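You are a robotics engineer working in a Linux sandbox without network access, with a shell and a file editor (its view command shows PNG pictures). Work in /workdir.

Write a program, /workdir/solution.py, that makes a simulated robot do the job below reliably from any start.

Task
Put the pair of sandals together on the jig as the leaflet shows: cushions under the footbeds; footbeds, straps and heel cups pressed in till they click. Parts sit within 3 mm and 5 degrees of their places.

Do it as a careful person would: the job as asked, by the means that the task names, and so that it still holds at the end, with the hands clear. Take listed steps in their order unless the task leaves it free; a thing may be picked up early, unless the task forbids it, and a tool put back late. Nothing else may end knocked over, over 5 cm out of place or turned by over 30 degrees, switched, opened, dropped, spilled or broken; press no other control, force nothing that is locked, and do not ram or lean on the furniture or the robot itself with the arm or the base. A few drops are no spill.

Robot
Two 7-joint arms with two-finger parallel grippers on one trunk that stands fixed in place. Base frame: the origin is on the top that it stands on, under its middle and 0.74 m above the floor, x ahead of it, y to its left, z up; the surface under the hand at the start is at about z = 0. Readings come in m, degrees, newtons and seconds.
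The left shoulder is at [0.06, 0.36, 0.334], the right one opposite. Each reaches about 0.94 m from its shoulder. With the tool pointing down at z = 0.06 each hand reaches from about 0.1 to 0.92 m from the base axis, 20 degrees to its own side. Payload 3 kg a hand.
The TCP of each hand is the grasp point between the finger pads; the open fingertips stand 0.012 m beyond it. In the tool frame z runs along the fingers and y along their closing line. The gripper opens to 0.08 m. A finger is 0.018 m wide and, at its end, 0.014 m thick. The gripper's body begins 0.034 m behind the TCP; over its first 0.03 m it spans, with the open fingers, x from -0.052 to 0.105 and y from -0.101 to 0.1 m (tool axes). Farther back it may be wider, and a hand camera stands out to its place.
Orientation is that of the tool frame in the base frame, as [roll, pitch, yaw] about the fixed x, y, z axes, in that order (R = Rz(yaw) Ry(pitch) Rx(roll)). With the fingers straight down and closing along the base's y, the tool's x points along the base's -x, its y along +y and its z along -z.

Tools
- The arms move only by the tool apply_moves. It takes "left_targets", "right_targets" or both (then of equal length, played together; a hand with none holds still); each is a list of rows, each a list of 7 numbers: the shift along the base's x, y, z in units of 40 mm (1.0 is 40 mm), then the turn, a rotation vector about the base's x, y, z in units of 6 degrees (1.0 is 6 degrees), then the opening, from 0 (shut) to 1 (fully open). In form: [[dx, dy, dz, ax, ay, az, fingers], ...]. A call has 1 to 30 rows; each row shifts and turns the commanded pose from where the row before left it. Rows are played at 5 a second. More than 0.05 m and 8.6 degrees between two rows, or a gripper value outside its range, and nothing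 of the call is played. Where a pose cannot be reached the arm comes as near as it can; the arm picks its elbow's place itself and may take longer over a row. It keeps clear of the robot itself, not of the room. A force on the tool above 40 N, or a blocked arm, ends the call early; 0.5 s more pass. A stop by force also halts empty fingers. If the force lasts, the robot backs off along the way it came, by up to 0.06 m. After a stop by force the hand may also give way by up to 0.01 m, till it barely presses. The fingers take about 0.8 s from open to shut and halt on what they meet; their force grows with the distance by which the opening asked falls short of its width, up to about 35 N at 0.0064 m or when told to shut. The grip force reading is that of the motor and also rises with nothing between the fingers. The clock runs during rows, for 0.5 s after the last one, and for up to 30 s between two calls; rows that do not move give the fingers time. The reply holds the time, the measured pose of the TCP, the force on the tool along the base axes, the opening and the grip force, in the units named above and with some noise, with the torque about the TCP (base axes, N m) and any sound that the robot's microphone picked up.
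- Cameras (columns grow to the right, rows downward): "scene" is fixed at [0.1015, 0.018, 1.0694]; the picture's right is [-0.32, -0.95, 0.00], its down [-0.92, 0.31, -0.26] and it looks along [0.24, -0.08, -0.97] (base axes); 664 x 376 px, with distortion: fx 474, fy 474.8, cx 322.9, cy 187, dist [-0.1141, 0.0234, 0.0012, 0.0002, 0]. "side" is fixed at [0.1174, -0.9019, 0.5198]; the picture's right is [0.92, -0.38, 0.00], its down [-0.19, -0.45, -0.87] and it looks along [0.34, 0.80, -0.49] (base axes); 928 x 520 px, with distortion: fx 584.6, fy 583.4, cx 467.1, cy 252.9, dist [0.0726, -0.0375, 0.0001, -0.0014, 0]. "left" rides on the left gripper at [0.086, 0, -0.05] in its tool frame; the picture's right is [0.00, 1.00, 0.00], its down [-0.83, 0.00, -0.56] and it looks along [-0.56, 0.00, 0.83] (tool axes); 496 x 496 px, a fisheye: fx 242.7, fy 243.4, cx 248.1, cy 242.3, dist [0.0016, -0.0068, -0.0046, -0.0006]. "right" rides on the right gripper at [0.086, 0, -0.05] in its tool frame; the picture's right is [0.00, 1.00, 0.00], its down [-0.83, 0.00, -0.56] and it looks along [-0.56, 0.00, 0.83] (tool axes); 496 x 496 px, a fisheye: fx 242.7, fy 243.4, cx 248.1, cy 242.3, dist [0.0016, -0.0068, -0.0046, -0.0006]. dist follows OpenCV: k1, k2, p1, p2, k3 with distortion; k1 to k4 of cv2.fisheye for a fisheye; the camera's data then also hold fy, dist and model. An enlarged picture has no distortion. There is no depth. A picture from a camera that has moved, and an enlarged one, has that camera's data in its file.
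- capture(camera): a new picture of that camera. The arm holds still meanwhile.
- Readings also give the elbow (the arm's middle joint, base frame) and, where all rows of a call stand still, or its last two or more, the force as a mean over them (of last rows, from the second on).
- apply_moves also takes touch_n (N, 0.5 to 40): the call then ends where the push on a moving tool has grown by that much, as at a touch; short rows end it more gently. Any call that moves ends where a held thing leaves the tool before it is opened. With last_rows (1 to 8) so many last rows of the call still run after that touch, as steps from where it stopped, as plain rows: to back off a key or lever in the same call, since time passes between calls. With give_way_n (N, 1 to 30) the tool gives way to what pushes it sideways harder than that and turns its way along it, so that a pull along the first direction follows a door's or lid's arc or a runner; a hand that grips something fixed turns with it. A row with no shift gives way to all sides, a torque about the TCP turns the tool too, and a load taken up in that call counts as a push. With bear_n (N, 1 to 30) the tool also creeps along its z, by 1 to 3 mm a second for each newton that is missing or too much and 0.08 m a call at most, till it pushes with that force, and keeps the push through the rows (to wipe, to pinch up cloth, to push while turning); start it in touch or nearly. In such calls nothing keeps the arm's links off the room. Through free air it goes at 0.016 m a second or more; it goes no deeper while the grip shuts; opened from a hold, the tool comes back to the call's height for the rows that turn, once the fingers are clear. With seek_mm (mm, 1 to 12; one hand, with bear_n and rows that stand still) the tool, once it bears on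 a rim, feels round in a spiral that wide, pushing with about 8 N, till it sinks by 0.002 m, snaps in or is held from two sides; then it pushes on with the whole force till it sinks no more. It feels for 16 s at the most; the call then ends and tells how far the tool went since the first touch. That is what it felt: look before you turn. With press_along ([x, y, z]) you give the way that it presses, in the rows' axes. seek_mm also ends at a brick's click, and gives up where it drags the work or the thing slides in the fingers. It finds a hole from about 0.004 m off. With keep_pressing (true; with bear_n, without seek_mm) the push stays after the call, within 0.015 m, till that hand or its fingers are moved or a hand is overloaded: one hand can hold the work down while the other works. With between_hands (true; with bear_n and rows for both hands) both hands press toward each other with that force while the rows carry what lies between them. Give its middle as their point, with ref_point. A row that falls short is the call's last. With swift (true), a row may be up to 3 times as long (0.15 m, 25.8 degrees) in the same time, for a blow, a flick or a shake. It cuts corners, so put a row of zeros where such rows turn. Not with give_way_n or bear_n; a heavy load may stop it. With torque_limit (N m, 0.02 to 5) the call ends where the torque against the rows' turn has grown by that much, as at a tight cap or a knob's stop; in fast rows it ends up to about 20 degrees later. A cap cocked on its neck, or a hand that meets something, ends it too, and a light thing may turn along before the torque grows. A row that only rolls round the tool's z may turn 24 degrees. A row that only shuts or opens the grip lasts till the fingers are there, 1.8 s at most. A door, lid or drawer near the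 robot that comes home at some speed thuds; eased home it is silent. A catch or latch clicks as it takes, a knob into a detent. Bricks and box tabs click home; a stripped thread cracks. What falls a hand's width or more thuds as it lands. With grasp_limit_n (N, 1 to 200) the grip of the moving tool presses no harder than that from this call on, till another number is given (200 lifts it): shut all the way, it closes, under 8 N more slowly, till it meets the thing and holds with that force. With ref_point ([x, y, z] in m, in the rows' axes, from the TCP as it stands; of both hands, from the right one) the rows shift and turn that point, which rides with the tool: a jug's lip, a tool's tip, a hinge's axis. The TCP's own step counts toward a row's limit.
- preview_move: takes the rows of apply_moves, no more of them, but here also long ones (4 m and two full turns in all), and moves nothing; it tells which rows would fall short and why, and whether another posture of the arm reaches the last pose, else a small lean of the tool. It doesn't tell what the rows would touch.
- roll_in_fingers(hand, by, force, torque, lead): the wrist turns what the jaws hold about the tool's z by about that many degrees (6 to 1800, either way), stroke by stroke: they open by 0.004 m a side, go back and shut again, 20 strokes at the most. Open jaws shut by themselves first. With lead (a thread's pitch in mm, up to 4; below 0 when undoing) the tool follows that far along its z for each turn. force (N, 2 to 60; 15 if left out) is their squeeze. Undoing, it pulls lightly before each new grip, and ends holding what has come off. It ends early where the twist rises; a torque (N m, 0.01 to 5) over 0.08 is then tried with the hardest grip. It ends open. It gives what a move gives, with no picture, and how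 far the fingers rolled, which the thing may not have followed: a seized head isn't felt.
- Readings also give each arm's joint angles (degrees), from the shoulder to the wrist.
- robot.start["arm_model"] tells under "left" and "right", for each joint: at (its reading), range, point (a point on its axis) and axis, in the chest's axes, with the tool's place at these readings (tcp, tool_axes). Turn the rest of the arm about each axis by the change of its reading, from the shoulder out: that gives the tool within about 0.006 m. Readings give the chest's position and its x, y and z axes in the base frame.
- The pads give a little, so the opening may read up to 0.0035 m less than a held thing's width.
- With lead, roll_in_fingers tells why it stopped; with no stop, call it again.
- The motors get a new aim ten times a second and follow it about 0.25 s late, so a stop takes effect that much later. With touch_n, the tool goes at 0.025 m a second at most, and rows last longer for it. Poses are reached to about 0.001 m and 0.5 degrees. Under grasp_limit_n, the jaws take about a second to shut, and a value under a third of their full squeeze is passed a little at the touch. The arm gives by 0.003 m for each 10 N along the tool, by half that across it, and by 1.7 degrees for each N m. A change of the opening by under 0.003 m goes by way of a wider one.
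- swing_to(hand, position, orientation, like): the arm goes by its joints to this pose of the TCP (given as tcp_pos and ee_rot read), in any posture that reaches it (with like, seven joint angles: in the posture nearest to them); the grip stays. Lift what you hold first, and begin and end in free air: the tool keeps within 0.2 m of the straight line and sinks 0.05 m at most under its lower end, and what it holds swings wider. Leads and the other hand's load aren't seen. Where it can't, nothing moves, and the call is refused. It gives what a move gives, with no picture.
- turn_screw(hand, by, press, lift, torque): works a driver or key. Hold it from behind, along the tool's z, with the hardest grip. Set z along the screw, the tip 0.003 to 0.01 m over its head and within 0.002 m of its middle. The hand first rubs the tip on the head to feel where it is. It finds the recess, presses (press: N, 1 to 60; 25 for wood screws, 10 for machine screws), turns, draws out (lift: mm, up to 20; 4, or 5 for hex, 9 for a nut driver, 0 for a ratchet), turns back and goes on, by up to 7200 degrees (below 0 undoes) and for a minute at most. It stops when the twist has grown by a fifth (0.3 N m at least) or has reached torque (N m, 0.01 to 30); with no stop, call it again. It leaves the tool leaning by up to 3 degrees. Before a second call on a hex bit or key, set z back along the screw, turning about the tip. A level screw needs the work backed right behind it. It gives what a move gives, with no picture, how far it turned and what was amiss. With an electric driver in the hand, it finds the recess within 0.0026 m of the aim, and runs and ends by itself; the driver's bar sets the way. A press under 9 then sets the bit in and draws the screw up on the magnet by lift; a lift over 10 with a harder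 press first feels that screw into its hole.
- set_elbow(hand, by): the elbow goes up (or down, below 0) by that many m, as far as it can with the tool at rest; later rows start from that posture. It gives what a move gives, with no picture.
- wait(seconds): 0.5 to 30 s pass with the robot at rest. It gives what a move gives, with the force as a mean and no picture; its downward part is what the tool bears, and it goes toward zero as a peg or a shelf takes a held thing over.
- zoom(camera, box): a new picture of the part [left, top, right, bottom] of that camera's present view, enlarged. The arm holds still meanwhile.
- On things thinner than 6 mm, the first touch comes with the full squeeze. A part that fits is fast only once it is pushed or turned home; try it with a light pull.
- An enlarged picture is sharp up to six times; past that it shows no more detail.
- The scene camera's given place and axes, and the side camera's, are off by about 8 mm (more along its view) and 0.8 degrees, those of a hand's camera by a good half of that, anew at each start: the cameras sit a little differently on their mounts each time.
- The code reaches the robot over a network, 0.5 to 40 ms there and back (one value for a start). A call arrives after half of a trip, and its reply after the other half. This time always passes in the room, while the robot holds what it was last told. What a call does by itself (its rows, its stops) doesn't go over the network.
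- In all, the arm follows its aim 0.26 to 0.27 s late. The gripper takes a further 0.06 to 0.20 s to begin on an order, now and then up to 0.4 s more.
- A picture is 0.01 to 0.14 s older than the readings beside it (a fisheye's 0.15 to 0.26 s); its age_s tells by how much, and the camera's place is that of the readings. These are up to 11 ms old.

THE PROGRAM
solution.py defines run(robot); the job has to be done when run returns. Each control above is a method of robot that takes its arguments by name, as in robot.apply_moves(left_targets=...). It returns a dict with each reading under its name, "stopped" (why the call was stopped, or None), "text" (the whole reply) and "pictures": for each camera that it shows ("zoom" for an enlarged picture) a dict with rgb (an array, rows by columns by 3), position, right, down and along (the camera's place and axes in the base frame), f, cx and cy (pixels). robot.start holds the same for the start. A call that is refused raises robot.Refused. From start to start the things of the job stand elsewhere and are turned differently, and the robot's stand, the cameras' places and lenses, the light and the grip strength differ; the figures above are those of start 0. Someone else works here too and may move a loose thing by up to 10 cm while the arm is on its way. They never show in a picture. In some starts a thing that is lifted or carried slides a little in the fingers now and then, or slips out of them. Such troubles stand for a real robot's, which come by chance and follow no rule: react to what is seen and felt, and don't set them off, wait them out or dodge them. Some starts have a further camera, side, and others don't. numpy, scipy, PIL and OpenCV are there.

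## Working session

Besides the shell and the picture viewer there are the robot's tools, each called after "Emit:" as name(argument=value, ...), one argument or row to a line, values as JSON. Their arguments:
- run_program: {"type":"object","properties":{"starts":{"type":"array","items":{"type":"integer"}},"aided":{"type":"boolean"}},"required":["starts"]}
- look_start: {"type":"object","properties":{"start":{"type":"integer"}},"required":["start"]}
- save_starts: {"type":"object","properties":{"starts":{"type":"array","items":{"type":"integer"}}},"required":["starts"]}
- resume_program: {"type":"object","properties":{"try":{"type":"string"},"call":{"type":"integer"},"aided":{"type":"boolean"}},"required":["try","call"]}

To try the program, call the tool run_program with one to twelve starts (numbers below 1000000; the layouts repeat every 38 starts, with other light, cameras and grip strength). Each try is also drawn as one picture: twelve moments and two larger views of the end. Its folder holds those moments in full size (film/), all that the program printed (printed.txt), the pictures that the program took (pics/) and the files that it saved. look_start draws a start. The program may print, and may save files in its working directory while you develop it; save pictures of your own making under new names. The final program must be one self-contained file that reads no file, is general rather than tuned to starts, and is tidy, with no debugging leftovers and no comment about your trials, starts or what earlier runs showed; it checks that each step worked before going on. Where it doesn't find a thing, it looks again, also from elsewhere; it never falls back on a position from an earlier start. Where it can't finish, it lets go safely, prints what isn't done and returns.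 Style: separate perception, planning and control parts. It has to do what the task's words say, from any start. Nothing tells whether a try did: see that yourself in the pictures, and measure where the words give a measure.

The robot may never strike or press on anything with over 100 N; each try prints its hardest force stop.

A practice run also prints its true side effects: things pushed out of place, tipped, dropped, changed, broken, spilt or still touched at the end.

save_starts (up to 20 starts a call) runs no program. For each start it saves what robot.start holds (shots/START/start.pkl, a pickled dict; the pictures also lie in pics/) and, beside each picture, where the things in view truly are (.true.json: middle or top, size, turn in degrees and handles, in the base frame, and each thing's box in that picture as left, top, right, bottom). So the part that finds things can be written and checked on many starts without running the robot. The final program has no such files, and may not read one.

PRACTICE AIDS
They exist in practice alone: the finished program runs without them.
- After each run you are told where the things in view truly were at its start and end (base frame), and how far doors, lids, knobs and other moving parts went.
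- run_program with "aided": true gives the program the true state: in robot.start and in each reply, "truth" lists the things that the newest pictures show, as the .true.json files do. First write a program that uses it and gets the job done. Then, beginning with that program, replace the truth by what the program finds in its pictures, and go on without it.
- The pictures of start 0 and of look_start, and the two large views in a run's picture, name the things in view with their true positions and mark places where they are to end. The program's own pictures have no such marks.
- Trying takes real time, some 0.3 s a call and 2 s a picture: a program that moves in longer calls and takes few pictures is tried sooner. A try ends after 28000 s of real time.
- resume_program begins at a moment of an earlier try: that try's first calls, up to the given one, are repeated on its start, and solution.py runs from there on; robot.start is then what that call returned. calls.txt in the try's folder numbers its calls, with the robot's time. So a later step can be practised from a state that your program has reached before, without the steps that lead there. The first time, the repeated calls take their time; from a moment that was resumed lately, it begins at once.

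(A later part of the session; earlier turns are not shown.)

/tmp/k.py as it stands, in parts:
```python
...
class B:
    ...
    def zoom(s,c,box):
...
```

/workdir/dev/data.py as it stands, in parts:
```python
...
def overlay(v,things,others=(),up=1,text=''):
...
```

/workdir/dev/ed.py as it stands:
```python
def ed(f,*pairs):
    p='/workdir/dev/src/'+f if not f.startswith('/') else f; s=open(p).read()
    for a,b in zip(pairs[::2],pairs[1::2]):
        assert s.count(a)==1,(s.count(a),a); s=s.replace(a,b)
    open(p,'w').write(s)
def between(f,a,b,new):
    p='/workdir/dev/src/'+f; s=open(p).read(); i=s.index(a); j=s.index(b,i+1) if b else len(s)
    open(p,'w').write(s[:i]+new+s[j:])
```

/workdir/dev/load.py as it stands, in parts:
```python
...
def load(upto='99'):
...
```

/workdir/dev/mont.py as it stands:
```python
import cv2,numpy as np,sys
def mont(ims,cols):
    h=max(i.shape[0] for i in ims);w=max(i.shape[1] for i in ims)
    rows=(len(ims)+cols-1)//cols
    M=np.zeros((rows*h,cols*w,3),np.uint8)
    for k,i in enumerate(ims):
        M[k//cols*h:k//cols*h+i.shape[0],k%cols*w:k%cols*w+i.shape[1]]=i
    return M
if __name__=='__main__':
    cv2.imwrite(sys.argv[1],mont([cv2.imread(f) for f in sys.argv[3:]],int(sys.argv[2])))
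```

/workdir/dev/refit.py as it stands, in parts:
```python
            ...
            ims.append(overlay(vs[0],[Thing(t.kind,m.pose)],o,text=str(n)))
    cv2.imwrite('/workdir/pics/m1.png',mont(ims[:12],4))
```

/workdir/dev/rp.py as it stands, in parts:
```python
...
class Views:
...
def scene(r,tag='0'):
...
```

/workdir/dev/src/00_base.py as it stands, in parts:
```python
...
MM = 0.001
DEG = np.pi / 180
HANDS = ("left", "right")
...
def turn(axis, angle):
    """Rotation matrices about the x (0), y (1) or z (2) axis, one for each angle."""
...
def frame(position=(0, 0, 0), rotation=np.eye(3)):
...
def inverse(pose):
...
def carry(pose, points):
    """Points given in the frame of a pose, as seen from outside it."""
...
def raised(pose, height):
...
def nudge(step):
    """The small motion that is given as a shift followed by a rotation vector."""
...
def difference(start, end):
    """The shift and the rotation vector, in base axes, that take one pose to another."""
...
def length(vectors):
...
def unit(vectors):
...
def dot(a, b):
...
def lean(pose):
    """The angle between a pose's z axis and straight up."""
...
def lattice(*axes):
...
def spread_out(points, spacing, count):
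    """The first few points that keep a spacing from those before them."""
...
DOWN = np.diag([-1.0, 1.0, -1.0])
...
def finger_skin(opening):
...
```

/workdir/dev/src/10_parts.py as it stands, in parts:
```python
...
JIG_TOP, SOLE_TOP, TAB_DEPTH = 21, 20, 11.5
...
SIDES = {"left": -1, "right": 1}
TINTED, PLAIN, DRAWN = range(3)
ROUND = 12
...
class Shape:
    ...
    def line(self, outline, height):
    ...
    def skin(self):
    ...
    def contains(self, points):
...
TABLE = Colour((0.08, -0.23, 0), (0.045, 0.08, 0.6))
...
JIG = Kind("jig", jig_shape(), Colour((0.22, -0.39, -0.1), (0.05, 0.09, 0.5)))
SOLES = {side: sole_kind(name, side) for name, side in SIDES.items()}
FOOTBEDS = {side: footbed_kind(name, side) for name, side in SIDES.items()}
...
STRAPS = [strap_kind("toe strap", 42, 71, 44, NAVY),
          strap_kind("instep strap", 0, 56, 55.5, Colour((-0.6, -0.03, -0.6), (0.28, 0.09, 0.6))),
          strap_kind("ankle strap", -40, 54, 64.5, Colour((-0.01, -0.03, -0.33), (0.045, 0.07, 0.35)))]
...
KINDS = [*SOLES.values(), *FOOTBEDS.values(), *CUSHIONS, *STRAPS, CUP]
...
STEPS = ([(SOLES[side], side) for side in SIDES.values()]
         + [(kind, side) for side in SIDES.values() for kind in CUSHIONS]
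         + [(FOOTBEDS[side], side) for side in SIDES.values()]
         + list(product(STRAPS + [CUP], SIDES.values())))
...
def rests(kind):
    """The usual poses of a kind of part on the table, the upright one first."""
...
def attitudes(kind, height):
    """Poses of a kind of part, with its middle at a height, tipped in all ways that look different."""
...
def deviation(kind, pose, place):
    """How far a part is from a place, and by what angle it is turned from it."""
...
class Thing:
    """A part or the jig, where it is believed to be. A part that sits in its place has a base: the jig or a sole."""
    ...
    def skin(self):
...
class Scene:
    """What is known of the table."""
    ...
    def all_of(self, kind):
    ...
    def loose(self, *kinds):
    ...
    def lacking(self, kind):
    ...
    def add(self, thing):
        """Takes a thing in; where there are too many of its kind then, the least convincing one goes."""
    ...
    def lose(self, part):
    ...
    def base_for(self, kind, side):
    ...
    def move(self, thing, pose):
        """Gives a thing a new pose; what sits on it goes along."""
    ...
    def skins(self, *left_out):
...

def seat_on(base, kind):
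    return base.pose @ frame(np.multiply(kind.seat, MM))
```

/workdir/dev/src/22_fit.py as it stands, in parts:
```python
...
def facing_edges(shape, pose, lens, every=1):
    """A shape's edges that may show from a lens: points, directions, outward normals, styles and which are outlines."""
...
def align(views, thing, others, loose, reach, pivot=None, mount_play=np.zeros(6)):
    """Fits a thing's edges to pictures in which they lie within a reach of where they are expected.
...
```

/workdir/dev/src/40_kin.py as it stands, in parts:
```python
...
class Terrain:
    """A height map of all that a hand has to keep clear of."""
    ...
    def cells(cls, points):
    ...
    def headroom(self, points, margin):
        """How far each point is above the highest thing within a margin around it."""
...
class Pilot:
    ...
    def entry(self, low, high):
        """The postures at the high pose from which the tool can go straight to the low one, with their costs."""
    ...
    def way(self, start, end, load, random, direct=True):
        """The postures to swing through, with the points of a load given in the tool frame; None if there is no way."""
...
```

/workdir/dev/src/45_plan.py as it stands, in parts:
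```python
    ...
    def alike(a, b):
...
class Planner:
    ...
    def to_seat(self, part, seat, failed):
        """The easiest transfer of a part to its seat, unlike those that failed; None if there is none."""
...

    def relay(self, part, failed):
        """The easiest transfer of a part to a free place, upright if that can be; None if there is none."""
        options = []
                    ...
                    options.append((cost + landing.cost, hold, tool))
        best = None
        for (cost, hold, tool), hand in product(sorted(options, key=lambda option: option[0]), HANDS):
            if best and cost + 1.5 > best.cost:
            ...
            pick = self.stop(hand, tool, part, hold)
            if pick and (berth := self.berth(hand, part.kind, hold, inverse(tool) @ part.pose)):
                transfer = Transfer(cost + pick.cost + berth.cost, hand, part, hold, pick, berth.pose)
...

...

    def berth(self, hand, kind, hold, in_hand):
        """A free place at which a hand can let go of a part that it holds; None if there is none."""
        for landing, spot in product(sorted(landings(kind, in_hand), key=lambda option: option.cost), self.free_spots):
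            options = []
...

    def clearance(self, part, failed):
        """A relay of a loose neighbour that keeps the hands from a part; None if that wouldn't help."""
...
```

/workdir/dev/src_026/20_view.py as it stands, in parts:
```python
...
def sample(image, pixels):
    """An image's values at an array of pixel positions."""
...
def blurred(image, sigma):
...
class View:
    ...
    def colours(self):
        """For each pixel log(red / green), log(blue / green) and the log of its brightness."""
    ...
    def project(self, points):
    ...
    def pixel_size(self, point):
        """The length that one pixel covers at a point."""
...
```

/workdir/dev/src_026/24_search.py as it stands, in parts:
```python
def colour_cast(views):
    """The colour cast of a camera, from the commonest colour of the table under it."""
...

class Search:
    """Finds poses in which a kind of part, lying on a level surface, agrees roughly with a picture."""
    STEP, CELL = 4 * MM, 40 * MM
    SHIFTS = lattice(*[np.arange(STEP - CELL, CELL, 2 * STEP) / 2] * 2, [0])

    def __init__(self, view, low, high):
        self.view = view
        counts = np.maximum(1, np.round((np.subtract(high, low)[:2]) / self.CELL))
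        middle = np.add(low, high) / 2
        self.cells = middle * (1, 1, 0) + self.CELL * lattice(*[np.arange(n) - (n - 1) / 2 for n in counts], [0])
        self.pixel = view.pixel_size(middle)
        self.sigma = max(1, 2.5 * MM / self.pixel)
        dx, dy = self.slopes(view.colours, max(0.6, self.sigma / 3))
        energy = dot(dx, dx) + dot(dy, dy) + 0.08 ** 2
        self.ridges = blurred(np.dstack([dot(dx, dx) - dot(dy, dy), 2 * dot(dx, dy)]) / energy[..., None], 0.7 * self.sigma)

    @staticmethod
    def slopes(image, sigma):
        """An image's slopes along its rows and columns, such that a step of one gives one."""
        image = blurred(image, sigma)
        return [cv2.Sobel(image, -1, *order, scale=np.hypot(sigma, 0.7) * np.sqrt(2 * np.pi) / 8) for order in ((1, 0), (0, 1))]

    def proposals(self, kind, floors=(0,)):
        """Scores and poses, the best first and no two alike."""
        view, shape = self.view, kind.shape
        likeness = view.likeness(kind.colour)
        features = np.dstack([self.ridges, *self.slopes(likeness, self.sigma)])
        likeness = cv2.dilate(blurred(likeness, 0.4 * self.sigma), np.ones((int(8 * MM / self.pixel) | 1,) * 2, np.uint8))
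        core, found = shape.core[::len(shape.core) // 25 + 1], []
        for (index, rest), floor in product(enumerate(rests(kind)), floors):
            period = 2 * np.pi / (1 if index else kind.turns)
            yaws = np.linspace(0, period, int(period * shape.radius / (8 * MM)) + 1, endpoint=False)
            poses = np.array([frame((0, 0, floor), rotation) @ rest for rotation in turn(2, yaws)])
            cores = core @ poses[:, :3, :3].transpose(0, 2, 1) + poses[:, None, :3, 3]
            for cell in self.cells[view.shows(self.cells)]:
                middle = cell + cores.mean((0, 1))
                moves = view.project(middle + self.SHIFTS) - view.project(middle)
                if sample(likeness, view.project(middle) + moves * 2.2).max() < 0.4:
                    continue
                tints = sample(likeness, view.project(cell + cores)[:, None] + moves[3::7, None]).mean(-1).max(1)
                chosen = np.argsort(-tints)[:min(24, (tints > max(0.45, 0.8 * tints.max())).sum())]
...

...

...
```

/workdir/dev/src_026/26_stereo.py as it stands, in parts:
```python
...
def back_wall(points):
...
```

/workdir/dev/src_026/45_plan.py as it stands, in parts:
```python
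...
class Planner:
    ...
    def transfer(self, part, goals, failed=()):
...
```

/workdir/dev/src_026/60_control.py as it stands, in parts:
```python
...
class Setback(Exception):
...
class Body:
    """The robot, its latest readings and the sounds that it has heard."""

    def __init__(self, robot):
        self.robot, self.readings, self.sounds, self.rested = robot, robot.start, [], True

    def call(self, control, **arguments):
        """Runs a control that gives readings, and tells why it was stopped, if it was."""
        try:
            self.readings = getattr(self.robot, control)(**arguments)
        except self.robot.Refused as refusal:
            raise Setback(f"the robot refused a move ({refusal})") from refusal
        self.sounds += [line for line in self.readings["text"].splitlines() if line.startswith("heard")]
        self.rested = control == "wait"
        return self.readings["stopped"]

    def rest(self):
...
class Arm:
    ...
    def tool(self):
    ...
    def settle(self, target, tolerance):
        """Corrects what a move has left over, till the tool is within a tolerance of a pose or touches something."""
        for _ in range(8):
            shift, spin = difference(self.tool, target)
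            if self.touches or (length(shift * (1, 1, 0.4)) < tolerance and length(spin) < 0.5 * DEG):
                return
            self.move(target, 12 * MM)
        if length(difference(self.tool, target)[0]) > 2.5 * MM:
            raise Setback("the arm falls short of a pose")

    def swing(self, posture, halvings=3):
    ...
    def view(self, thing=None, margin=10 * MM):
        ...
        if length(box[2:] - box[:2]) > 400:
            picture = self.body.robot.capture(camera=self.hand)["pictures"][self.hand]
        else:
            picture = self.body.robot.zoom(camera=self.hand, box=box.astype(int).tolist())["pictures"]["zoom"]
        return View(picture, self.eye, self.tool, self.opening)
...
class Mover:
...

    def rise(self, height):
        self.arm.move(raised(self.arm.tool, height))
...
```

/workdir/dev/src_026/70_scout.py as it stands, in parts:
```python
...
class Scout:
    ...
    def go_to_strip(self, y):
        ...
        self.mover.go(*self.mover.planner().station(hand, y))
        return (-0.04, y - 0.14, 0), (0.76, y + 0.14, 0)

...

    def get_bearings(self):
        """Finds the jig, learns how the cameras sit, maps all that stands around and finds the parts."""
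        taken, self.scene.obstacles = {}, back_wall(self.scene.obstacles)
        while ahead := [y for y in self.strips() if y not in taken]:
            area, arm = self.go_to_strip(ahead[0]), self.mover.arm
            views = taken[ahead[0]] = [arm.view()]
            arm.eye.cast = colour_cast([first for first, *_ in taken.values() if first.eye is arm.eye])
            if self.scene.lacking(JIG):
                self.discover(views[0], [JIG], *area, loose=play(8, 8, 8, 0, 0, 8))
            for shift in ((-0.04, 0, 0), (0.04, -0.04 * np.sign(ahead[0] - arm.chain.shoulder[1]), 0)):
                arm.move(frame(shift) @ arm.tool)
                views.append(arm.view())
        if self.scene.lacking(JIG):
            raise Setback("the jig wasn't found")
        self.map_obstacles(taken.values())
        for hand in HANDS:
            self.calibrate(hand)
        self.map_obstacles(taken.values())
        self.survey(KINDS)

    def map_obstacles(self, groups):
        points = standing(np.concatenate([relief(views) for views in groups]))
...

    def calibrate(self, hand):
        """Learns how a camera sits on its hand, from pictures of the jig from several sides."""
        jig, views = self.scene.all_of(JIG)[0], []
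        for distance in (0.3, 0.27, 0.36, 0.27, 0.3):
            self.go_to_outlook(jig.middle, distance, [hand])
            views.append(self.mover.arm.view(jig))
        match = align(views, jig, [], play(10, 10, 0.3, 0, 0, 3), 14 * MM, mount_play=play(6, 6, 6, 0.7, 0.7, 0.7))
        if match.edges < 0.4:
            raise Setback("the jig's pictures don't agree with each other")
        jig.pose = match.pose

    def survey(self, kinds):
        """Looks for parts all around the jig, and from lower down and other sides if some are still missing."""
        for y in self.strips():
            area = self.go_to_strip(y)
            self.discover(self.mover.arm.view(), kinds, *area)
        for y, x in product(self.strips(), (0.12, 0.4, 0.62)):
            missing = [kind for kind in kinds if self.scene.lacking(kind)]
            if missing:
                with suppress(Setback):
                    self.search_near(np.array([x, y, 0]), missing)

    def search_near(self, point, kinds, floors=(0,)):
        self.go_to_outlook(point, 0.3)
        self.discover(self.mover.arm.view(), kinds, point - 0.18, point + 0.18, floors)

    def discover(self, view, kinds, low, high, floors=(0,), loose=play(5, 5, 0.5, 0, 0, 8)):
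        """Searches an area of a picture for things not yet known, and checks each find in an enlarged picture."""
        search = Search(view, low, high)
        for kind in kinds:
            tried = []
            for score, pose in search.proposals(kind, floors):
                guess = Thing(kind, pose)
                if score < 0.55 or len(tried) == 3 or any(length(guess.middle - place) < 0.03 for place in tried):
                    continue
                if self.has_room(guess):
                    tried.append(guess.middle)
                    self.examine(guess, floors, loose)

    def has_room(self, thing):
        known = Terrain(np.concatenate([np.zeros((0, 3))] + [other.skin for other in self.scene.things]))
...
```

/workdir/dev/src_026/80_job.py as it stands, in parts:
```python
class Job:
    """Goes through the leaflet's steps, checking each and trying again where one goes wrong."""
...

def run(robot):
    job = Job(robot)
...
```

```bash
cd /workdir/dev; cat > /tmp/p3.py <<'E'
from ed import *
ed('45_plan.py','def relay(self, part, failed):\n        """The easiest transfer of a part to a free place, upright if that can be; None if there is none."""','def relay(self, part, failed):\n        """The easiest transfer of a part to a free place elsewhere, upright if that can be; None if there is none."""',
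'self.berth(hand, part.kind, hold, inverse(tool) @ part.pose))','self.berth(hand, part.kind, hold, inverse(tool) @ part.pose, spots))',
'''        best = None
        for (cost, hold, tool), hand''','''        best, spots = None, [spot for spot in self.free_spots if length(spot - part.middle) > 0.13]
        for (cost, hold, tool), hand''',
'''    def berth(self, hand, kind, hold, in_hand):
        """A free place at which a hand can let go of a part that it holds; None if there is none."""''','''    def berth(self, hand, kind, hold, in_hand, spots):
        """How a hand can let go of a part that it holds at the first of some spots that will do; None if none does."""''',
'key=lambda option: option.cost), self.free_spots)','key=lambda option: option.cost), spots)')
between('24_search.py','class Search',None,'''class Search:
    """Finds poses in which a kind of part agrees roughly with a picture, within an area."""
    STEP, CELL = 4 * MM, 40 * MM
    SHIFTS = lattice(*[np.arange(STEP - CELL, CELL, 2 * STEP) / 2] * 2, [0])

    def __init__(self, view, kind, middle, size=(0, 0)):
        self.view, self.kind = view, kind
        counts = np.maximum(1, np.round(np.divide(size, self.CELL)))
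        self.cells = middle * (1, 1, 0) + self.CELL * lattice(*[np.arange(n) - (n - 1) / 2 for n in counts], [0])
        pixel = view.pixel_size(middle)
        sigma = max(1, 2.5 * MM / pixel)
        dx, dy = self.slopes(view.colours, max(0.6, sigma / 3))
        energy = dot(dx, dx) + dot(dy, dy) + 0.08 ** 2
        ridges = blurred(np.dstack([dot(dx, dx) - dot(dy, dy), 2 * dot(dx, dy)]) / energy[..., None], 0.7 * sigma)
        likeness = view.likeness(kind.colour)
        self.features = np.dstack([ridges, *self.slopes(likeness, sigma)])
        self.likeness = cv2.dilate(blurred(likeness, 0.4 * sigma), np.ones((int(8 * MM / pixel) | 1,) * 2, np.uint8))

    @staticmethod
    def slopes(image, sigma):
        """An image's slopes along its rows and columns, such that a step of one gives one."""
        image, scale = blurred(image, sigma), np.hypot(sigma, 0.7) * np.sqrt(2 * np.pi) / 8
        return [cv2.Sobel(image, -1, *order, scale=scale) for order in ((1, 0), (0, 1))]

    def proposals(self, stances, count=12):
        """The best scores and poses that come from turning and shifting some poses about the table."""
        view, shape = self.view, self.kind.shape
        core, found = shape.core[::len(shape.core) // 25 + 1], []
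        for stance in stances:
            period = 2 * np.pi / (self.kind.turns if abs(stance[2, 2]) > 0.999 else 1)
            yaws = np.linspace(0, period, int(period * shape.radius / (8 * MM)) + 1, endpoint=False)
            poses = np.array([frame(rotation=rotation) @ stance for rotation in turn(2, yaws)])
            cores = core @ poses[:, :3, :3].transpose(0, 2, 1) + poses[:, None, :3, 3]
            for cell in self.cells[view.shows(self.cells + cores.mean((0, 1)))]:
                middle = cell + cores.mean((0, 1))
                moves = view.project(middle + self.SHIFTS) - view.project(middle)
                if sample(self.likeness, view.project(middle) + moves * 2.2).max() < 0.4:
                    continue
                tints = sample(self.likeness, view.project(cell + cores)[:, None] + moves[3::7, None]).mean(-1).max(1)
                chosen = np.argsort(-tints)[:min(24, (tints > max(0.45, 0.8 * tints.max())).sum())]
                for pose in frame(cell) @ poses[chosen]:
                    scores = self.scores(pose, moves)
                    found.append((scores.max(), frame(self.SHIFTS[scores.argmax()]) @ pose))
        return distinct(self.kind, found, count)

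    def scores(self, pose, moves):
        """For each move of a model in the picture, how well edges and the border of its colour follow its own."""
        lens, shape = self.view.pose[:3, 3], self.kind.shape
        points, along, outward, styles, outline = facing_edges(shape, pose, lens, 3 if len(shape.edges) > 300 else 2)
        across = np.cross(along, unit(points - lens))
        sizes = length(across)
        across *= np.sign(dot(across, outward) + 1e-9)[:, None]
        pixels, ahead, outside = self.view.project(np.array([points, points + MM * along, points + MM * across]))
        normals = unit(ahead - pixels)[:, ::-1] * (1, -1)
        x, y = normals.T * np.sign(dot(normals, outside - pixels))
        border = sizes * outline * (styles == TINTED)
        weights = np.c_[np.c_[x * x - y * y, 2 * x * y] * (sizes / sizes.sum())[:, None],
                        np.c_[-x, -y] * (border / border.sum())[:, None]]
        return sample(self.features, pixels + moves[:, None]).reshape(len(moves), -1) @ np.float32(weights.ravel())

    def matches(self, others, loose):
        """The best few proposals for a part that rests on the table, each fitted closely."""
        poses = [pose for _, pose in self.proposals(rests(self.kind), 6)]
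        return [align([self.view], Thing(self.kind, pose), others, loose, 5 * MM) for pose in poses]


def distinct(kind, found, count):
    """The best of some pairs of a score and a pose, no two alike."""
    kept = []
    for score, pose in sorted(found, key=lambda entry: -entry[0])[:15 * count]:
        if not any(np.all(np.less(deviation(kind, pose, other), (12 * MM, 20 * DEG))) for _, other in kept):
            kept.append((score, pose))
        if len(kept) == count:
            break
    return kept


def free_matches(views, kind, place, others):
    """Close fits of a part that lies in any way about a place, from pictures that show it from several sides."""
    searches, found = [Search(view, kind, place, [min(0.08, 2 * kind.shape.radius)] * 2) for view in views], []
    for lead in searches:
        for _, pose in lead.proposals(attitudes(kind, place[2]), 25):
            middle = carry(pose, kind.shape.middle)
            shifts = np.outer(np.arange(-0.045, 0.045, 0.003), unit(middle - lead.view.pose[:3, 3]))
            scores = sum(search.scores(pose, search.view.project(middle + shifts) - search.view.project(middle))
                         for search in searches)
            found.append((scores.max(), frame(shifts[scores.argmax()]) @ pose))
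    return [align(views, Thing(kind, pose), others, play(6, 6, 6, 12, 12, 12), 7 * MM) for _, pose in distinct(kind, found, 12)]


def strays(view, kind, scene, middle):
    """Places about a middle at which a picture shows a kind's colour that no known thing explains, the likeliest first."""
    likeness = view.likeness(kind.colour)
    for thing in scene.things:
        covered = np.zeros(likeness.shape, np.uint8)
        covered.T[tuple(view.project(thing.skin[view.shows(thing.skin)]).astype(int).T)] = 1
        covered = cv2.dilate(cv2.morphologyEx(covered, cv2.MORPH_CLOSE, np.ones((13, 13))), np.ones((3, 3))) > 0
        likeness[covered] = np.maximum(0, likeness - view.likeness(thing.kind.colour))[covered]
    cell, steps = 3 * MM, np.arange(-90, 91)
    ground = middle * (1, 1, 0) + cell * lattice(steps, steps, [0])
    places = ground + np.outer(12 * MM - Terrain(scene.skins()).headroom(ground, 6 * MM).clip(-0.05), Z)
    weights = view.shows(places) * np.where(cKDTree(scene.bare).query(ground)[0] < 12 * MM, 1, 0.35)
    seen = (weights * sample(likeness, view.project(places))).reshape(len(steps), -1)
    spread = 0.5 * kind.shape.radius / cell
    lumps = (blurred(seen, spread) - blurred(seen, 2.5 * spread)).ravel() / (1 + length(ground - middle) / 0.3)
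    return spread_out(places[np.argsort(-lumps)[:(lumps > 0.01).sum()]], 1.5 * kind.shape.radius, 4)


''')
between('70_scout.py','    def get_bearings','    def map_obstacles','''    def get_bearings(self):
        """Finds the jig, learns how the cameras sit, maps all that stands around and finds the parts."""
        taken, self.scene.obstacles = {}, back_wall(self.scene.obstacles)
        while ahead := [y for y in self.strips() if y not in taken]:
            area, arm = self.go_to_strip(ahead[0]), self.mover.arm
            views = taken[ahead[0]] = [arm.view()]
            arm.eye.cast = colour_cast([first for first, *_ in taken.values() if first.eye is arm.eye])
            for shift in ((-0.04, 0, 0), (0.04, -0.04 * np.sign(ahead[0] - arm.chain.shoulder[1]), 0)):
                if self.scene.lacking(JIG):
                    self.discover(views[-1], [JIG], *area, loose=play(8, 8, 8, 0, 0, 8))
                arm.move(frame(shift) @ arm.tool)
                views.append(arm.view())
        if self.scene.lacking(JIG):
            raise Setback("the jig wasn't found")
        self.map_obstacles(taken.values())
        for hand in HANDS:
            self.calibrate(hand)
        self.map_obstacles(taken.values())
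        self.survey(KINDS)

''')
between('70_scout.py','    def calibrate',None,'''    def calibrate(self, hand):
        """Learns how a camera sits on its hand, from pictures of the jig from several sides."""
        jig, views = self.scene.all_of(JIG)[0], []
        for distance in (0.3, 0.27, 0.36, 0.27, 0.3, 0.33, 0.24, 0.38, 0.3, 0.25):
            with suppress(Setback):
                self.go_to_outlook(jig.middle, distance, [hand])
                views.append(self.mover.arm.view(jig))
            if len(views) >= 5:
                views[0].eye.correction = np.eye(4)
                match = align(views, jig, [], play(10, 10, 0.3, 0, 0, 3), 14 * MM, mount_play=play(6, 6, 6, 0.7, 0.7, 0.7))
                if match.edges > 0.28:
                    jig.pose = match.pose
                    return
        raise Setback("the jig's pictures don't agree with each other")

    def survey(self, kinds):
        """Looks for parts all around the jig, and from lower down and other sides if some are still missing."""
        for y in self.strips():
            with suppress(Setback):
                area = self.go_to_strip(y)
                self.discover(self.mover.arm.view(), kinds, *area)
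        for y, x in product(self.strips(), (0.12, 0.4, 0.62)):
            missing = [kind for kind in kinds if self.scene.lacking(kind)]
            if missing:
                with suppress(Setback):
                    self.search_near(np.array([x, y, 0]), missing)

    def discover(self, view, kinds, middle, size, loose=play(5, 5, 0.5, 0, 0, 8)):
        """Searches an area of a picture for things that rest on the table, and checks each in an enlarged picture."""
        for kind in kinds:
            tried = []
            for score, pose in Search(view, kind, middle, size).proposals(rests(kind)):
                guess = Thing(kind, pose)
                if score < 0.55 or len(tried) == 3 or any(length(guess.middle - place) < 0.03 for place in tried):
                    continue
                if self.stands_apart(guess):
                    tried.append(guess.middle)
                    self.examine(guess, loose)

    def stands_apart(self, thing):
        core = carry(thing.pose, thing.kind.shape.core)
        return (Terrain(self.scene.skins()).headroom(core, 2 * MM) < np.minimum(core[:, 2], -MM)).mean() < 0.2

    def examine(self, guess, loose):
        view = self.mover.arm.view(guess, 20 * MM)
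        rivals = next((pair.values() for pair in (SOLES, FOOTBEDS) if guess.kind in pair.values()), [guess.kind])
        found = [Thing(kind, match.pose, merit(match) - 0.05 * (lean(match.pose) > 0.5)) for kind in rivals
                 for match in Search(view, kind, guess.middle).matches(self.scene.things, loose) if merit(match)]
        best = max(filter(self.stands_apart, found), key=lambda thing: thing.merit, default=None)
        if best:
            best.pose[2, 3] *= best.kind is not JIG
            self.admit(best)

    def admit(self, thing):
        self.scene.add(thing)
        if thing in self.scene.things:
            self.account_for(thing)

    def search_near(self, point, kinds):
        """Looks around a point for missing parts, however they lie and on whatever."""
        self.go_to_outlook(point, 0.3)
        view, finds = self.mover.arm.view(), []
        self.glance(view, point)
        for kind in kinds:
            for place in strays(view, kind, self.scene, point):
                stances = attitudes(kind, place[2])
                closer = self.mover.arm.view(Thing(kind, frame(place * (1, 1, 0)) @ stances[0]), kind.shape.radius)
                search = Search(closer, kind, place, [min(0.08, 2 * kind.shape.radius)] * 2)
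                finds += [Thing(kind, pose, score) for score, pose in search.proposals(stances, 1) if score > 0.5]
        for guess in sorted(finds, key=lambda thing: -thing.merit)[:len(kinds) + 1]:
            if self.scene.lacking(guess.kind):
                self.study(guess)

    def study(self, guess):
        """Looks at what may be a part from three sides, and takes it in if it is one."""
        kind, views = guess.kind, []
        for _ in range(3):
            self.go_to_outlook(guess.middle, 0.18 + kind.shape.radius)
            views.append(self.mover.arm.view(guess, 30 * MM))
        matches = [match for match in free_matches(views, kind, guess.middle, self.scene.things)
                   if merit(match) and self.is_possible(Thing(kind, match.pose))]
        if matches:
            best = max(matches, key=lambda match: merit(match) + 0.02 * match.pose[2, 2])
            if kind.turns == ROUND and best.pose[2, 2] < 0:
                best = best._replace(pose=best.pose @ frame(2 * kind.shape.middle, DOWN))
            for rest in rests(kind):
                tipped = np.cross(best.pose[:3, :3] @ rest[2, :3], Z)
                if best.pose[2, :3] @ rest[2, :3] > np.cos(6 * DEG):
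                    middle = frame(carry(best.pose, kind.shape.middle))
                    level = Thing(kind, middle @ nudge([0, 0, 0, *tipped]) @ inverse(middle) @ best.pose)
                    match = align(views, level, self.scene.things, play(2, 2, 2, 0, 0, 3), 2 * MM)
                    best = match if match.edges > best.edges - 0.03 else best
            self.admit(Thing(kind, best.pose, merit(best)))

    def is_possible(self, part):
        """Whether a part could lie so: on something, and neither in the table nor in a known thing."""
        core = carry(part.pose, part.kind.shape.core)
        within = np.any([thing.kind.shape.contains(carry(inverse(thing.pose), core)) for thing in self.scene.things], axis=0)
        hovering = Terrain(self.scene.points()).headroom(part.skin, 12 * MM).min()
        return within.mean() < 0.3 and part.skin[:, 2].min() > -4 * MM and hovering < 25 * MM

    def track(self, thing, loose=play(4, 4, 0.5, 0, 0, 6), reach=5 * MM):
        """Measures a thing anew in an enlarged picture; tells whether it was seen there."""
        match = align([self.mover.arm.view(thing)], thing, self.scene.others(thing), loose, reach)
        if match.edges < 0.42:
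            return False
        self.scene.move(thing, match.pose)
        return True

    def glance(self, view, point):
        """Checks that the loose parts near a point still lie where they did, and looks for those that don't."""
        for part in self.scene.loose(*KINDS):
            if length(part.middle - point) < 0.25:
                match = align([view], part, self.scene.others(part), play(3, 3, 0, 0, 0, 4), 3 * MM)
                if match.sight > 0.6 and match.edges < 0.35 and not self.track(part):
                    self.scene.lose(part)
                    self.discover(view, [part.kind], part.middle, (0.28, 0.28))

    def find_lost(self):
        """Searches around the places where parts were lost, from one side after the other."""
        for part in self.scene.lost[:]:
            self.scene.lost.remove(part)
            for _ in range(3):
                if self.scene.lacking(part.kind):
                    with suppress(Setback):
                        self.search_near(part.middle * (1, 1, 0), [part.kind])

    def measure_load(self):
        """Measures how the held part sits in the fingers, nearly as before unless it has clearly slid or swung.

        Tells whether it could be made out.
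        """
        mover = self.mover
        mover.body.rest()
        mover.check_load()
        part, hold, _ = mover.load
        view, others = mover.arm.view(part), self.scene.others(part)
        pivot = frame(carry(part.pose, np.multiply(hold.point, MM)), view.tool[:3, :3])
        match = align([view], part, others, play(0.4, 0.3, 0.4, 0.4, 1.5, 1), MM, pivot)
        for down, swing, reach in [(0, 0, 3), (0, 0, 8), (5, 0, 3), *product((0, 5), range(-48, 49, 6), [5])]:
            if match.edges < 0.6 or reach != 5:
                start = raised(pivot @ frame(rotation=turn(1, swing * DEG)) @ inverse(pivot) @ part.pose, -down * MM)
                slid = align([view], Thing(part.kind, start), others, play(3, 0.5, 3, 1, 7, 2), reach * MM, pivot)
                if slid.edges > match.edges + 0.07 and slid.sight > match.sight / 2:
                    match = slid
        if match.edges > 0.42:
            part.pose = match.pose
            mover.load = mover.load._replace(pose=inverse(view.tool) @ match.pose)
        elif mover.arm.opening < 1.5 * MM:
            mover.lose_load()
        return match.edges > 0.42

    def sits(self, part, views):
        """Whether pictures show a part flat in the seat where it is believed to be, rather than cocked on a rim."""
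        seat, others, shape = part.pose, self.scene.others(part), part.kind.shape
        best = align(views, part, others, play(0.7, 0.7, 0.3, 0.3, 0.3, 0.5), 1.5 * MM)
        cocked = frame((4 * MM, 0, 5 * MM), turn(1, -part.kind.lead * MM / (1.7 * shape.radius)))
        rivals = [seat @ frame(rotation=way) @ cocked @ frame(rotation=way.T) for way in turn(2, np.arange(8) * 45 * DEG)]
        matches = [align(views, Thing(part.kind, pose), others, play(2, 2, 1, 3, 3, 2), 3 * MM) for pose in rivals]
        best = max([best, *matches], key=lambda match: match.edges + 0.15 * (match is best))
        if best.edges < 0.42:
            self.scene.lose(part)
        part.pose = best.pose
        return best.edges >= 0.42 and is_at(part, seat)


''')
ed('70_scout.py','return (-0.04, y - 0.14, 0), (0.76, y + 0.14, 0)','return np.array([0.36, y, 0]), (0.8, 0.28)')
ed('10_parts.py','''def seat_on(base, kind):
    return base.pose @ frame(np.multiply(kind.seat, MM))''','''def seat_on(base, kind):
    return base.pose @ frame(np.multiply(kind.seat, MM))


def is_at(part, seat):
    """Whether a part is as near to a seat as it can only be when it sits in it."""
    shift, angle = deviation(part.kind, part.pose, seat)
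    return max(shift, angle * part.kind.shape.radius) < 3.5 * MM''')
between('60_control.py','    def rise(self',None,'''    @contextmanager
    def descent(self):
        """Whatever happens within, the hand goes straight up again to the height that it has now."""
        height = self.arm.tool[2, 3]
        try:
            yield
        finally:
            if self.arm.tool[2, 3] < height - 3 * MM:
                self.arm.move(raised(self.arm.tool, height - self.arm.tool[2, 3]))
        self.check_load()

    def check_load(self):
        """Brings the held part's pose up to date, and notices if it has left the fingers."""
        if self.load:
            part, hold, pose = self.load
            part.pose = self.arm.tool @ pose
            if self.arm.opening < 0.5 * hold.width * MM - 2.5 * MM or self.body.let_slip:
                self.lose_load()

    def lose_load(self):
        part, self.load = self.load.part, None
        self.scene.lose(part)
        raise Setback(f"the {part.kind.name} slipped out of the fingers")


''')
ed('60_control.py','''    """The robot, its latest readings and the sounds that it has heard."""

    def __init__(self, robot):
        self.robot, self.readings, self.sounds, self.rested = robot, robot.start, [], True

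    def call(self, control, **arguments):
        """Runs a control that gives readings, and tells why it was stopped, if it was."""
        try:
            self.readings = getattr(self.robot, control)(**arguments)
        except self.robot.Refused as refusal:
            raise Setback(f"the robot refused a move ({refusal})") from refusal
        self.sounds += [line for line in self.readings["text"].splitlines() if line.startswith("heard")]
        self.rested = control == "wait"
        return self.readings["stopped"]
''','''    """The robot, its latest readings, the sounds that it has heard and whether it has felt a held thing go."""

    def __init__(self, robot):
        self.robot, self.readings, self.sounds = robot, robot.start, []
        self.rested, self.let_slip = True, False

    def ask(self, control, **arguments):
        try:
            reply = getattr(self.robot, control)(**arguments)
        except self.robot.Refused as refusal:
            raise Setback(f"the robot refused a call ({refusal})") from refusal
        self.sounds += [line for line in reply["text"].splitlines() if line.startswith("heard")]
        return reply

    def call(self, control, **arguments):
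        """Runs a control that gives readings, and tells why it was stopped, if it was."""
        self.readings = self.ask(control, **arguments)
        self.rested = control == "wait"
        self.let_slip |= "left the tool" in (self.readings["stopped"] or "")
        return self.readings["stopped"]
''','self.body.robot.capture(camera=self.hand)','self.body.ask("capture", camera=self.hand)','self.body.robot.zoom(camera=self.hand, ','self.body.ask("zoom", camera=self.hand, ',
'''        for _ in range(8):
            shift, spin = difference(self.tool, target)
            if self.touches or (length(shift * (1, 1, 0.4)) < tolerance and length(spin) < 0.5 * DEG):
                return
            self.move(target, 12 * MM)
        if length(difference(self.tool, target)[0]) > 2.5 * MM:
            raise Setback("the arm falls short of a pose")
''','''        for done in range(7):
            shift, spin = difference(self.tool, target)
            if self.touches or (length(shift * (1, 1, 0.4)) < tolerance and length(spin) < 0.5 * DEG):
                return
            if done > 2 and length(shift) > 4 * MM:
                raise Setback("the arm falls short of a pose")
            self.move(target, 12 * MM)
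''')
between('80_job.py','class Job','def run(robot)','''class Impasse(Setback):
    """Nothing is left to try."""


class Job:
    """Goes through the leaflet's steps, checking each and trying again where one goes wrong."""
    TRIES = 14
    PECKS = ((0, 0), (0.7, 0), (-0.7, 0), (0, 0.7), (0, -0.7), (1.5, 0), (-1.5, 0), (2.3, 0), (-2.3, 0))

    def __init__(self, robot):
        self.scene = Scene()
        self.mover = Mover(robot, self.scene)
        self.scout = Scout(self.mover, self.scene)
        self.done, self.tried, self.clicks = [], [], 0

    def work(self):
        self.mover.take_turn(HANDS[1])
        self.mover.park()
        self.scout.get_bearings()
        for kind, side in STEPS:
            self.step(kind, side)
            self.done.append((kind, side))

    @property
    def new_clicks(self):
        return self.mover.body.heard("snap") - self.mover.body.heard("pop") - self.clicks

    def step(self, kind, side):
        self.clicks += self.new_clicks
        for_later = sorted(self.scene.loose(kind), key=lambda part: side * part.middle[1])[1:]
        for _ in range(self.TRIES):
            try:
                if self.mover.load:
                    self.set_down()
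                self.scout.find_lost()
                if self.mount(kind, self.scene.base_for(kind, side), for_later):
                    return
            except Impasse:
                raise
            except Setback as setback:
                print(f"{kind.name}: {setback}")
        raise Impasse(f"the {kind.name} couldn't be put in")

    def mount(self, kind, base, for_later):
        """Brings a part into its seat, or else a step nearer to that; tells whether it sits."""
        if self.scene.lacking(kind):
            self.scout.survey([kind])
        seat, failures = seat_on(base, kind), [transfer.part for transfer in self.tried]
        for part in self.scene.loose(kind):
            if is_at(part, seat) and (self.new_clicks > 0 or not kind.clicks):
                part.base = base
                return True
        for part in sorted(self.scene.loose(kind), key=lambda part: failures.count(part) + 2.5 * (part in for_later)):
            planner = self.mover.planner(part)
            if transfer := planner.to_seat(part, seat, self.tried):
                self.pick(transfer)
                self.insert(base, transfer.goal)
                return True
            if transfer := planner.relay(part, self.tried) or planner.clearance(part, self.tried):
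                self.pick(transfer)
                self.set_down(carry(transfer.goal, transfer.part.kind.shape.middle) * (1, 1, 0))
                self.tried.pop()
                return False
        raise Impasse(f"no {kind.name} was found that a hand can take")

    def pick(self, transfer):
        mover, part, hold = self.mover, transfer.part, transfer.hold
        grasp = inverse(part.pose) @ transfer.pick.tool
        self.tried.append(transfer)
        mover.take_turn(transfer.hand)
        arm = mover.arm
        mover.go(transfer.pick.postures, transfer.pick.costs)
        arm.grip(transfer.pick.opening)
        self.look_at(part, 5 * MM)
        self.scout.glance(arm.view(), part.middle)
        room = mover.planner(part).room(part.pose @ grasp, part, hold, leeway=0.7 * MM)
        if room is None:
            raise Setback("there is no room for the hand")
        arm.grip(room[0])
        arm.settle(raised(part.pose @ grasp, transfer.pick.lift), 1.5 * MM)
        with mover.descent():
            arm.move(raised(part.pose @ grasp, 20 * MM), 12 * MM)
            self.look_at(part, 3 * MM)
            arm.move(part.pose @ grasp, 5 * MM, touch_n=6)
            if arm.tool[2, 3] > (part.pose @ grasp)[2, 3] + 3 * MM and arm.touches:
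                raise Setback("the hand met something on its way down")
            arm.settle(part.pose @ grasp, 0.7 * MM)
            arm.grip(0)
            if not -4.5 * MM < arm.opening - hold.width * MM < 3 * MM:
                arm.grip(room[0])
                self.scene.lose(part)
                raise Setback(f"the {part.kind.name} isn't between the fingers as it should be")
            in_hand = inverse(grasp)
            in_hand[[0, 2], 3] = (inverse(arm.tool) @ part.pose)[[0, 2], 3]
            mover.load, mover.body.let_slip = Load(part, hold, in_hand), False
        self.look_at_load()

    def look_at(self, part, reach):
        if not self.scout.track(part, reach=reach):
            self.scene.lose(part)
            raise Setback(f"the {part.kind.name} isn't where it was")

    def look_at_load(self):
        if not self.scout.measure_load():
            raise Setback(f"the {self.mover.load.part.kind.name} can't be made out in the fingers")

    def insert(self, base, goal):
        """Carries the held part to its seat on a base, puts it in and checks that it sits."""
        mover, arm, (part, hold, in_hand) = self.mover, self.mover.arm, self.mover.load
        on_base, kind = inverse(base.pose) @ goal, part.kind
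        above = Thing(kind, raised(goal, 2 * MM))
        stop = mover.planner(part).stop(arm.hand, above.pose @ inverse(in_hand), above, hold, leeway=MM)
        if stop is None:
            raise Setback("as it sits in the fingers it can't be put in")
        mover.go(stop.postures, stop.costs)
        self.look_at_load()
        self.scout.track(base, play(2, 2, 0.5, 0, 0, 1.5), 3 * MM)
        arm.settle(raised(base.pose @ on_base, stop.lift) @ inverse(mover.load.pose), 2 * MM)
        with mover.descent():
            self.feel_in(base, on_base)
            self.let_go(stop.opening)
            part.pose = raised(base.pose @ on_base, -kind.drop * MM)
            near = arm.view(part)
        if not (self.new_clicks > 0 if kind.clicks else self.scout.sits(part, [arm.view(part), near])):
            raise Setback("it doesn't sit right")
        part.base = base

    def feel_in(self, base, on_base):
        """Lowers the held part into its seat, a little to another side each time that it meets the rim instead."""
        mover, arm, kind = self.mover, self.mover.arm, self.mover.load.part.kind
        rim, presses = (kind.lead - kind.drop) * MM, 0

        def tool_at(height):
            return raised(base.pose @ on_base, height) @ inverse(mover.load.pose)

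        for ahead, aside in self.PECKS:
            arm.move(tool_at(rim + 5 * MM), 12 * MM)
            self.look_at_load()
            self.scout.track(base, play(0.7, 0.7, 0.3, 0, 0, 0.4), 1.5 * MM)
            offset = frame(MM * (aside * arm.tool[:3, 1] + ahead * np.cross(Z, arm.tool[:3, 1])))
            arm.settle(offset @ tool_at(rim + 2 * MM), 0.55 * MM)
            arm.plunge(offset @ tool_at(rim - 2 * MM), rim + 2 * MM, 5)
            height = arm.tool[2, 3] - tool_at(0)[2, 3]
            tips = carry(arm.tool, finger_skin(arm.opening))[:, 2].min() - base.pose[2, 3] - SOLE_TOP * MM
            if kind.drop and tips < 0.7 * MM:
                return arm.move(raised(arm.tool, 1.4 * MM - tips))
            if not kind.clicks and height < (-MM if kind.drop else 2 * MM):
                return None
            if kind.clicks and height < 2 * MM and self.new_clicks <= 0:
                arm.bear_down(14 + 4 * presses, 8)
                presses += 1
            if self.new_clicks > 0:
                return None
            mover.check_load()
            if presses == 3:
                break
        raise Setback("it doesn't go into its place")

    def let_go(self, opening):
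        self.mover.load = None
        self.mover.arm.grip(opening)

    def set_down(self, *spots):
        """Lays the held part on a free place of the table, at one of the given spots if that can be."""
        mover, arm = self.mover, self.mover.arm
        seen = self.scout.measure_load()
        part, hold, in_hand = mover.load
        planner = mover.planner(part)
        berth = planner.berth(arm.hand, part.kind, hold, in_hand, [*spots, *planner.free_spots])
        if berth is None:
            return self.lower_here()
        mover.go(berth.stop.postures, berth.stop.costs)
        seen &= self.scout.measure_load()
        with mover.descent():
            if seen and is_at(part, arm.tool @ in_hand):
                arm.move(raised(berth.stop.tool, 12 * MM), 12 * MM)
            arm.move(raised(berth.stop.tool, -2 * MM), 3 * MM, touch_n=4)
            self.let_go(berth.stop.opening)
            part.pose = berth.rest
        return self.look_at(part, 7 * MM)

    def lower_here(self):
        """Lowers the held part straight down till it touches something, and lets go."""
        arm, part = self.mover.arm, self.mover.load.part
        with self.mover.descent():
            arm.move(raised(arm.tool, -arm.tool[2, 3]), 5 * MM, touch_n=3)
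            part.pose = arm.tool @ self.mover.load.pose
            self.scene.lose(part)
            self.let_go(arm.opening + 12 * MM)

    def wind_up(self):
        """Lets go of what is still held, takes the hand clear and tells what isn't done."""
        for way_out in (self.set_down, self.lower_here):
            if self.mover.load:
                with suppress(Setback):
                    way_out()
        with suppress(Setback):
            self.mover.park()
        names = {side: name for name, side in SIDES.items()}
        left_over = [f"{kind.name} of the {names[side]} sandal" for kind, side in STEPS[len(self.done):]]
        print("Not put in: " + ", ".join(left_over) if left_over else "Both sandals are together.")


''')
E
PYTHONPATH=. python /tmp/p3.py; grep -h "touch_n': 6" ../runs/026*/dev.txt | grep TOUCH | cut -c1-190 | head -8; python - <<'E'
import sys; sys.path.insert(0,'/workdir/dev')
from rp import *
V=Views('026_start1')
print([(i+1,d['time'],d['distortion'] is None) for i,d in enumerate(V.D) if d['time']>627][:25])
E
```

```text
[(201, 635.5, False), (202, 635.5, True), (203, 635.5, True), (204, 644.1, False), (205, 644.1, True), (206, 644.1, True), (207, 644.1, True), (208, 661.9, True), (209, 661.9, False), (210, 664.8, True), (211, 672.4, True), (212, 676.5, True), (213, 676.5, True), (214, 679.4, True), (215, 679.4, True), (216, 685.6, True), (217, 687.8, True)]
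```

```bash
cd /workdir/dev; python - <<'E'
from ed import *
ed('80_job.py','''            arm.move(part.pose @ grasp, 5 * MM, touch_n=6)
            if arm.tool[2, 3] > (part.pose @ grasp)[2, 3] + 3 * MM and arm.touches:
''','''            if arm.move(part.pose @ grasp, 5 * MM, touch_n=6) and arm.tool[2, 3] > (part.pose @ grasp)[2, 3] + 2.5 * MM:
''')
E
cat > /tmp/s1.py <<'E'
import sys,time; sys.path.insert(0,'/workdir/dev')
from rp import *
V=Views('026_start1'); ch,sc=scene('026_start1','end'); print([(t.kind.name,t.middle) for t in sc.loose(*KINDS)])
k=STRAPS[2]; ims=[]
for n in (201,204):
    v=V[n]; t0=time.time(); P=strays(v,k,sc,np.array([.4477,-.3432,0])); print(np.array(P),time.time()-t0)
    im=v.rgb[...,::-1].copy()
    for i,p in enumerate(P): cv2.putText(im,str(i),tuple(v.project(p).astype(int).tolist()),0,.5,(0,0,255))
    ims.append(im)
t0=time.time(); vs=[V[201],V[204]]; M=sorted(free_matches(vs,k,P[0],sc.things),key=lambda m:-m.edges); print(time.time()-t0,len(attitudes(k,0)))
for m in M: print(np.array(m[1:]),carry(m.pose,k.shape.middle),m.pose[2,:3])
ims+=[overlay(V[n],[Thing(k,M[0].pose)],sc.things) for n in (202,205)]
cv2.imwrite('/workdir/pics/m1.png',mont(ims,4))
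E
timeout 300 python /tmp/s1.py
```

```text
[('ankle strap', array([ 0.282, -0.442,  0.049])), ('heel cup', array([ 0.577, -0.706,  0.026])), ('heel cup', array([ 0.516, -0.119,  0.026]))]
[[ 0.565 -0.223  0.012]
 [ 0.619 -0.187  0.012]
 [ 0.424 -0.607  0.012]
 [ 0.613 -0.334  0.012]] 0.3666219711303711
[[ 0.556 -0.217  0.012]
 [ 0.613 -0.187  0.012]
 [ 0.559 -0.442  0.012]
 [ 0.553 -0.376  0.012]] 0.2973463535308838
6.522823810577393 70
[0.4  0.75 1.  ] [ 0.558 -0.191  0.009] [-0.304 -0.216  0.928]
[0.282 0.764 1.   ] [ 0.549 -0.199  0.013] [ 0.287  0.697 -0.657]
[0.267 0.808 1.   ] [ 0.541 -0.229  0.026] [ 0.238  0.403 -0.884]
[0.234 0.795 1.   ] [ 0.551 -0.222  0.016] [ 0.793  0.202 -0.576]
[0.229 0.574 1.   ] [ 0.551 -0.196  0.02 ] [-0.163  0.878 -0.45 ]
[0.223 0.784 1.   ] [ 0.55  -0.224  0.019] [ 0.752  0.194 -0.629]
[0.218 0.746 1.   ] [ 0.552 -0.218  0.009] [ 0.954  0.263 -0.142]
[0.2  0.83 1.  ] [ 0.544 -0.21   0.027] [-0.274  0.064 -0.96 ]
[0.197 0.855 1.   ] [ 0.544 -0.209  0.038] [0.193 0.964 0.181]
[0.171 0.713 1.   ] [ 0.546 -0.223 -0.022] [0.652 0.668 0.357]
[0.171 0.699 1.   ] [ 0.544 -0.208 -0.019] [ 0.528  0.779 -0.337]
[0.162 0.699 1.   ] [ 0.548 -0.202  0.022] [-0.249  0.332 -0.91 ]
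```

View /workdir/pics/m1.png

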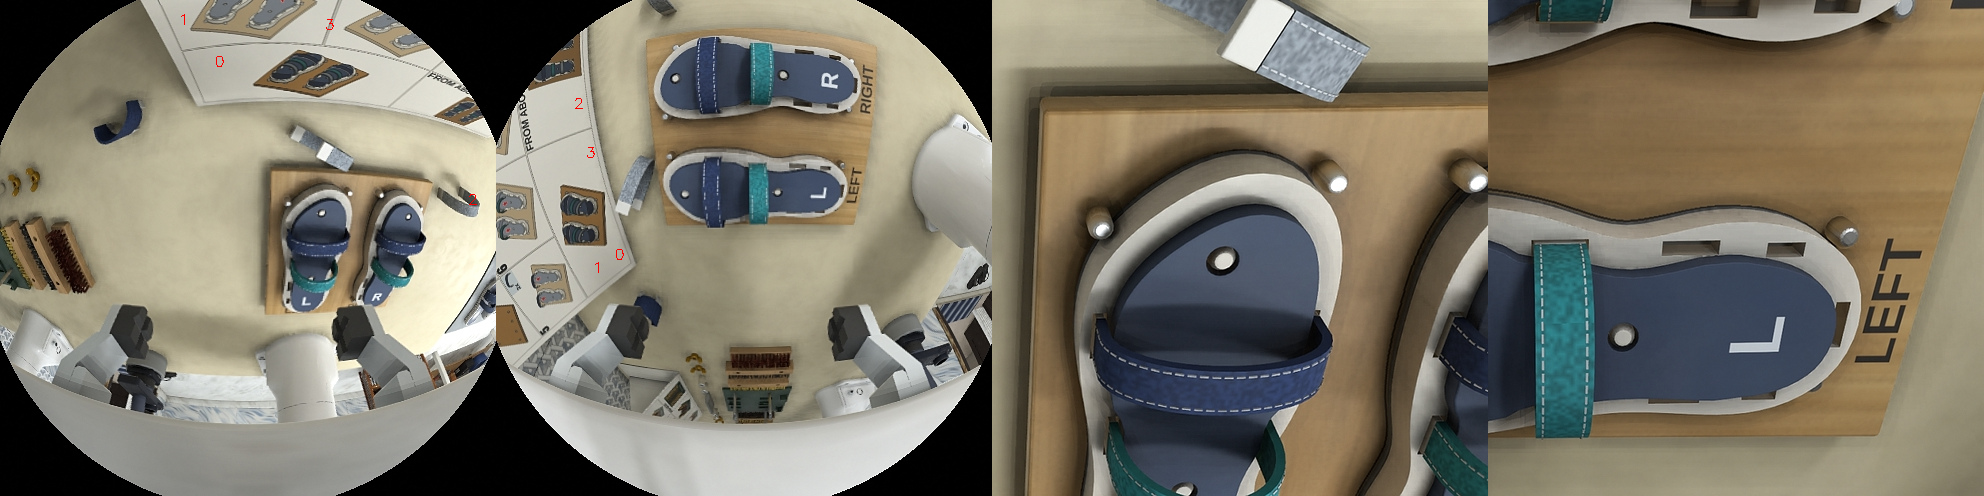

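```bash
cd /workdir/dev; cat > /tmp/s2.py <<'E'
import sys,time; sys.path.insert(0,'/workdir/dev')
from rp import *
V=Views('026_start1'); ch,sc=scene('026_start1','end')
k=STRAPS[2]; ims=[]
for n in (201,204):
    v=V[n]; print(v.eye.cast,v.background)
    im=v.rgb[...,::-1].copy(); O=sc.obstacles[sc.obstacles[:,2]<1]
    for P,c in ((sc.bare,(0,255,0)),(O,(0,0,255))):
        u=v.project(P[v.shows(P)]).astype(int); im[u[:,1],u[:,0]]=c
    ims+=[im]+[cv2.cvtColor(np.uint8(255*v.likeness(c)),8) for c in (k.colour,TABLE)]
v=V[201]; print(v.colours[158,340]-[*v.eye.cast,v.background],v.colours[141,311]-[*v.eye.cast,v.background],v.colours[150,240]-[*v.eye.cast,v.background],v.colours[70,230]-[*v.eye.cast,v.background])
v=V[202]; print(v.colours[50:70,310:340].mean((0,1))-[*v.eye.cast,v.background])
cv2.imwrite('/workdir/pics/m1.png',mont(ims,3))
E
timeout 300 python /tmp/s2.py
```

```text
[0. 0.] 5.1641145
[0. 0.] 5.1654043
[-0.06   0.057 -0.026] [-0.062  0.05  -0.408] [ 0.035 -0.152  0.102] [ 0.01  -0.064  0.086]
[-0.061  0.052  0.309]
```

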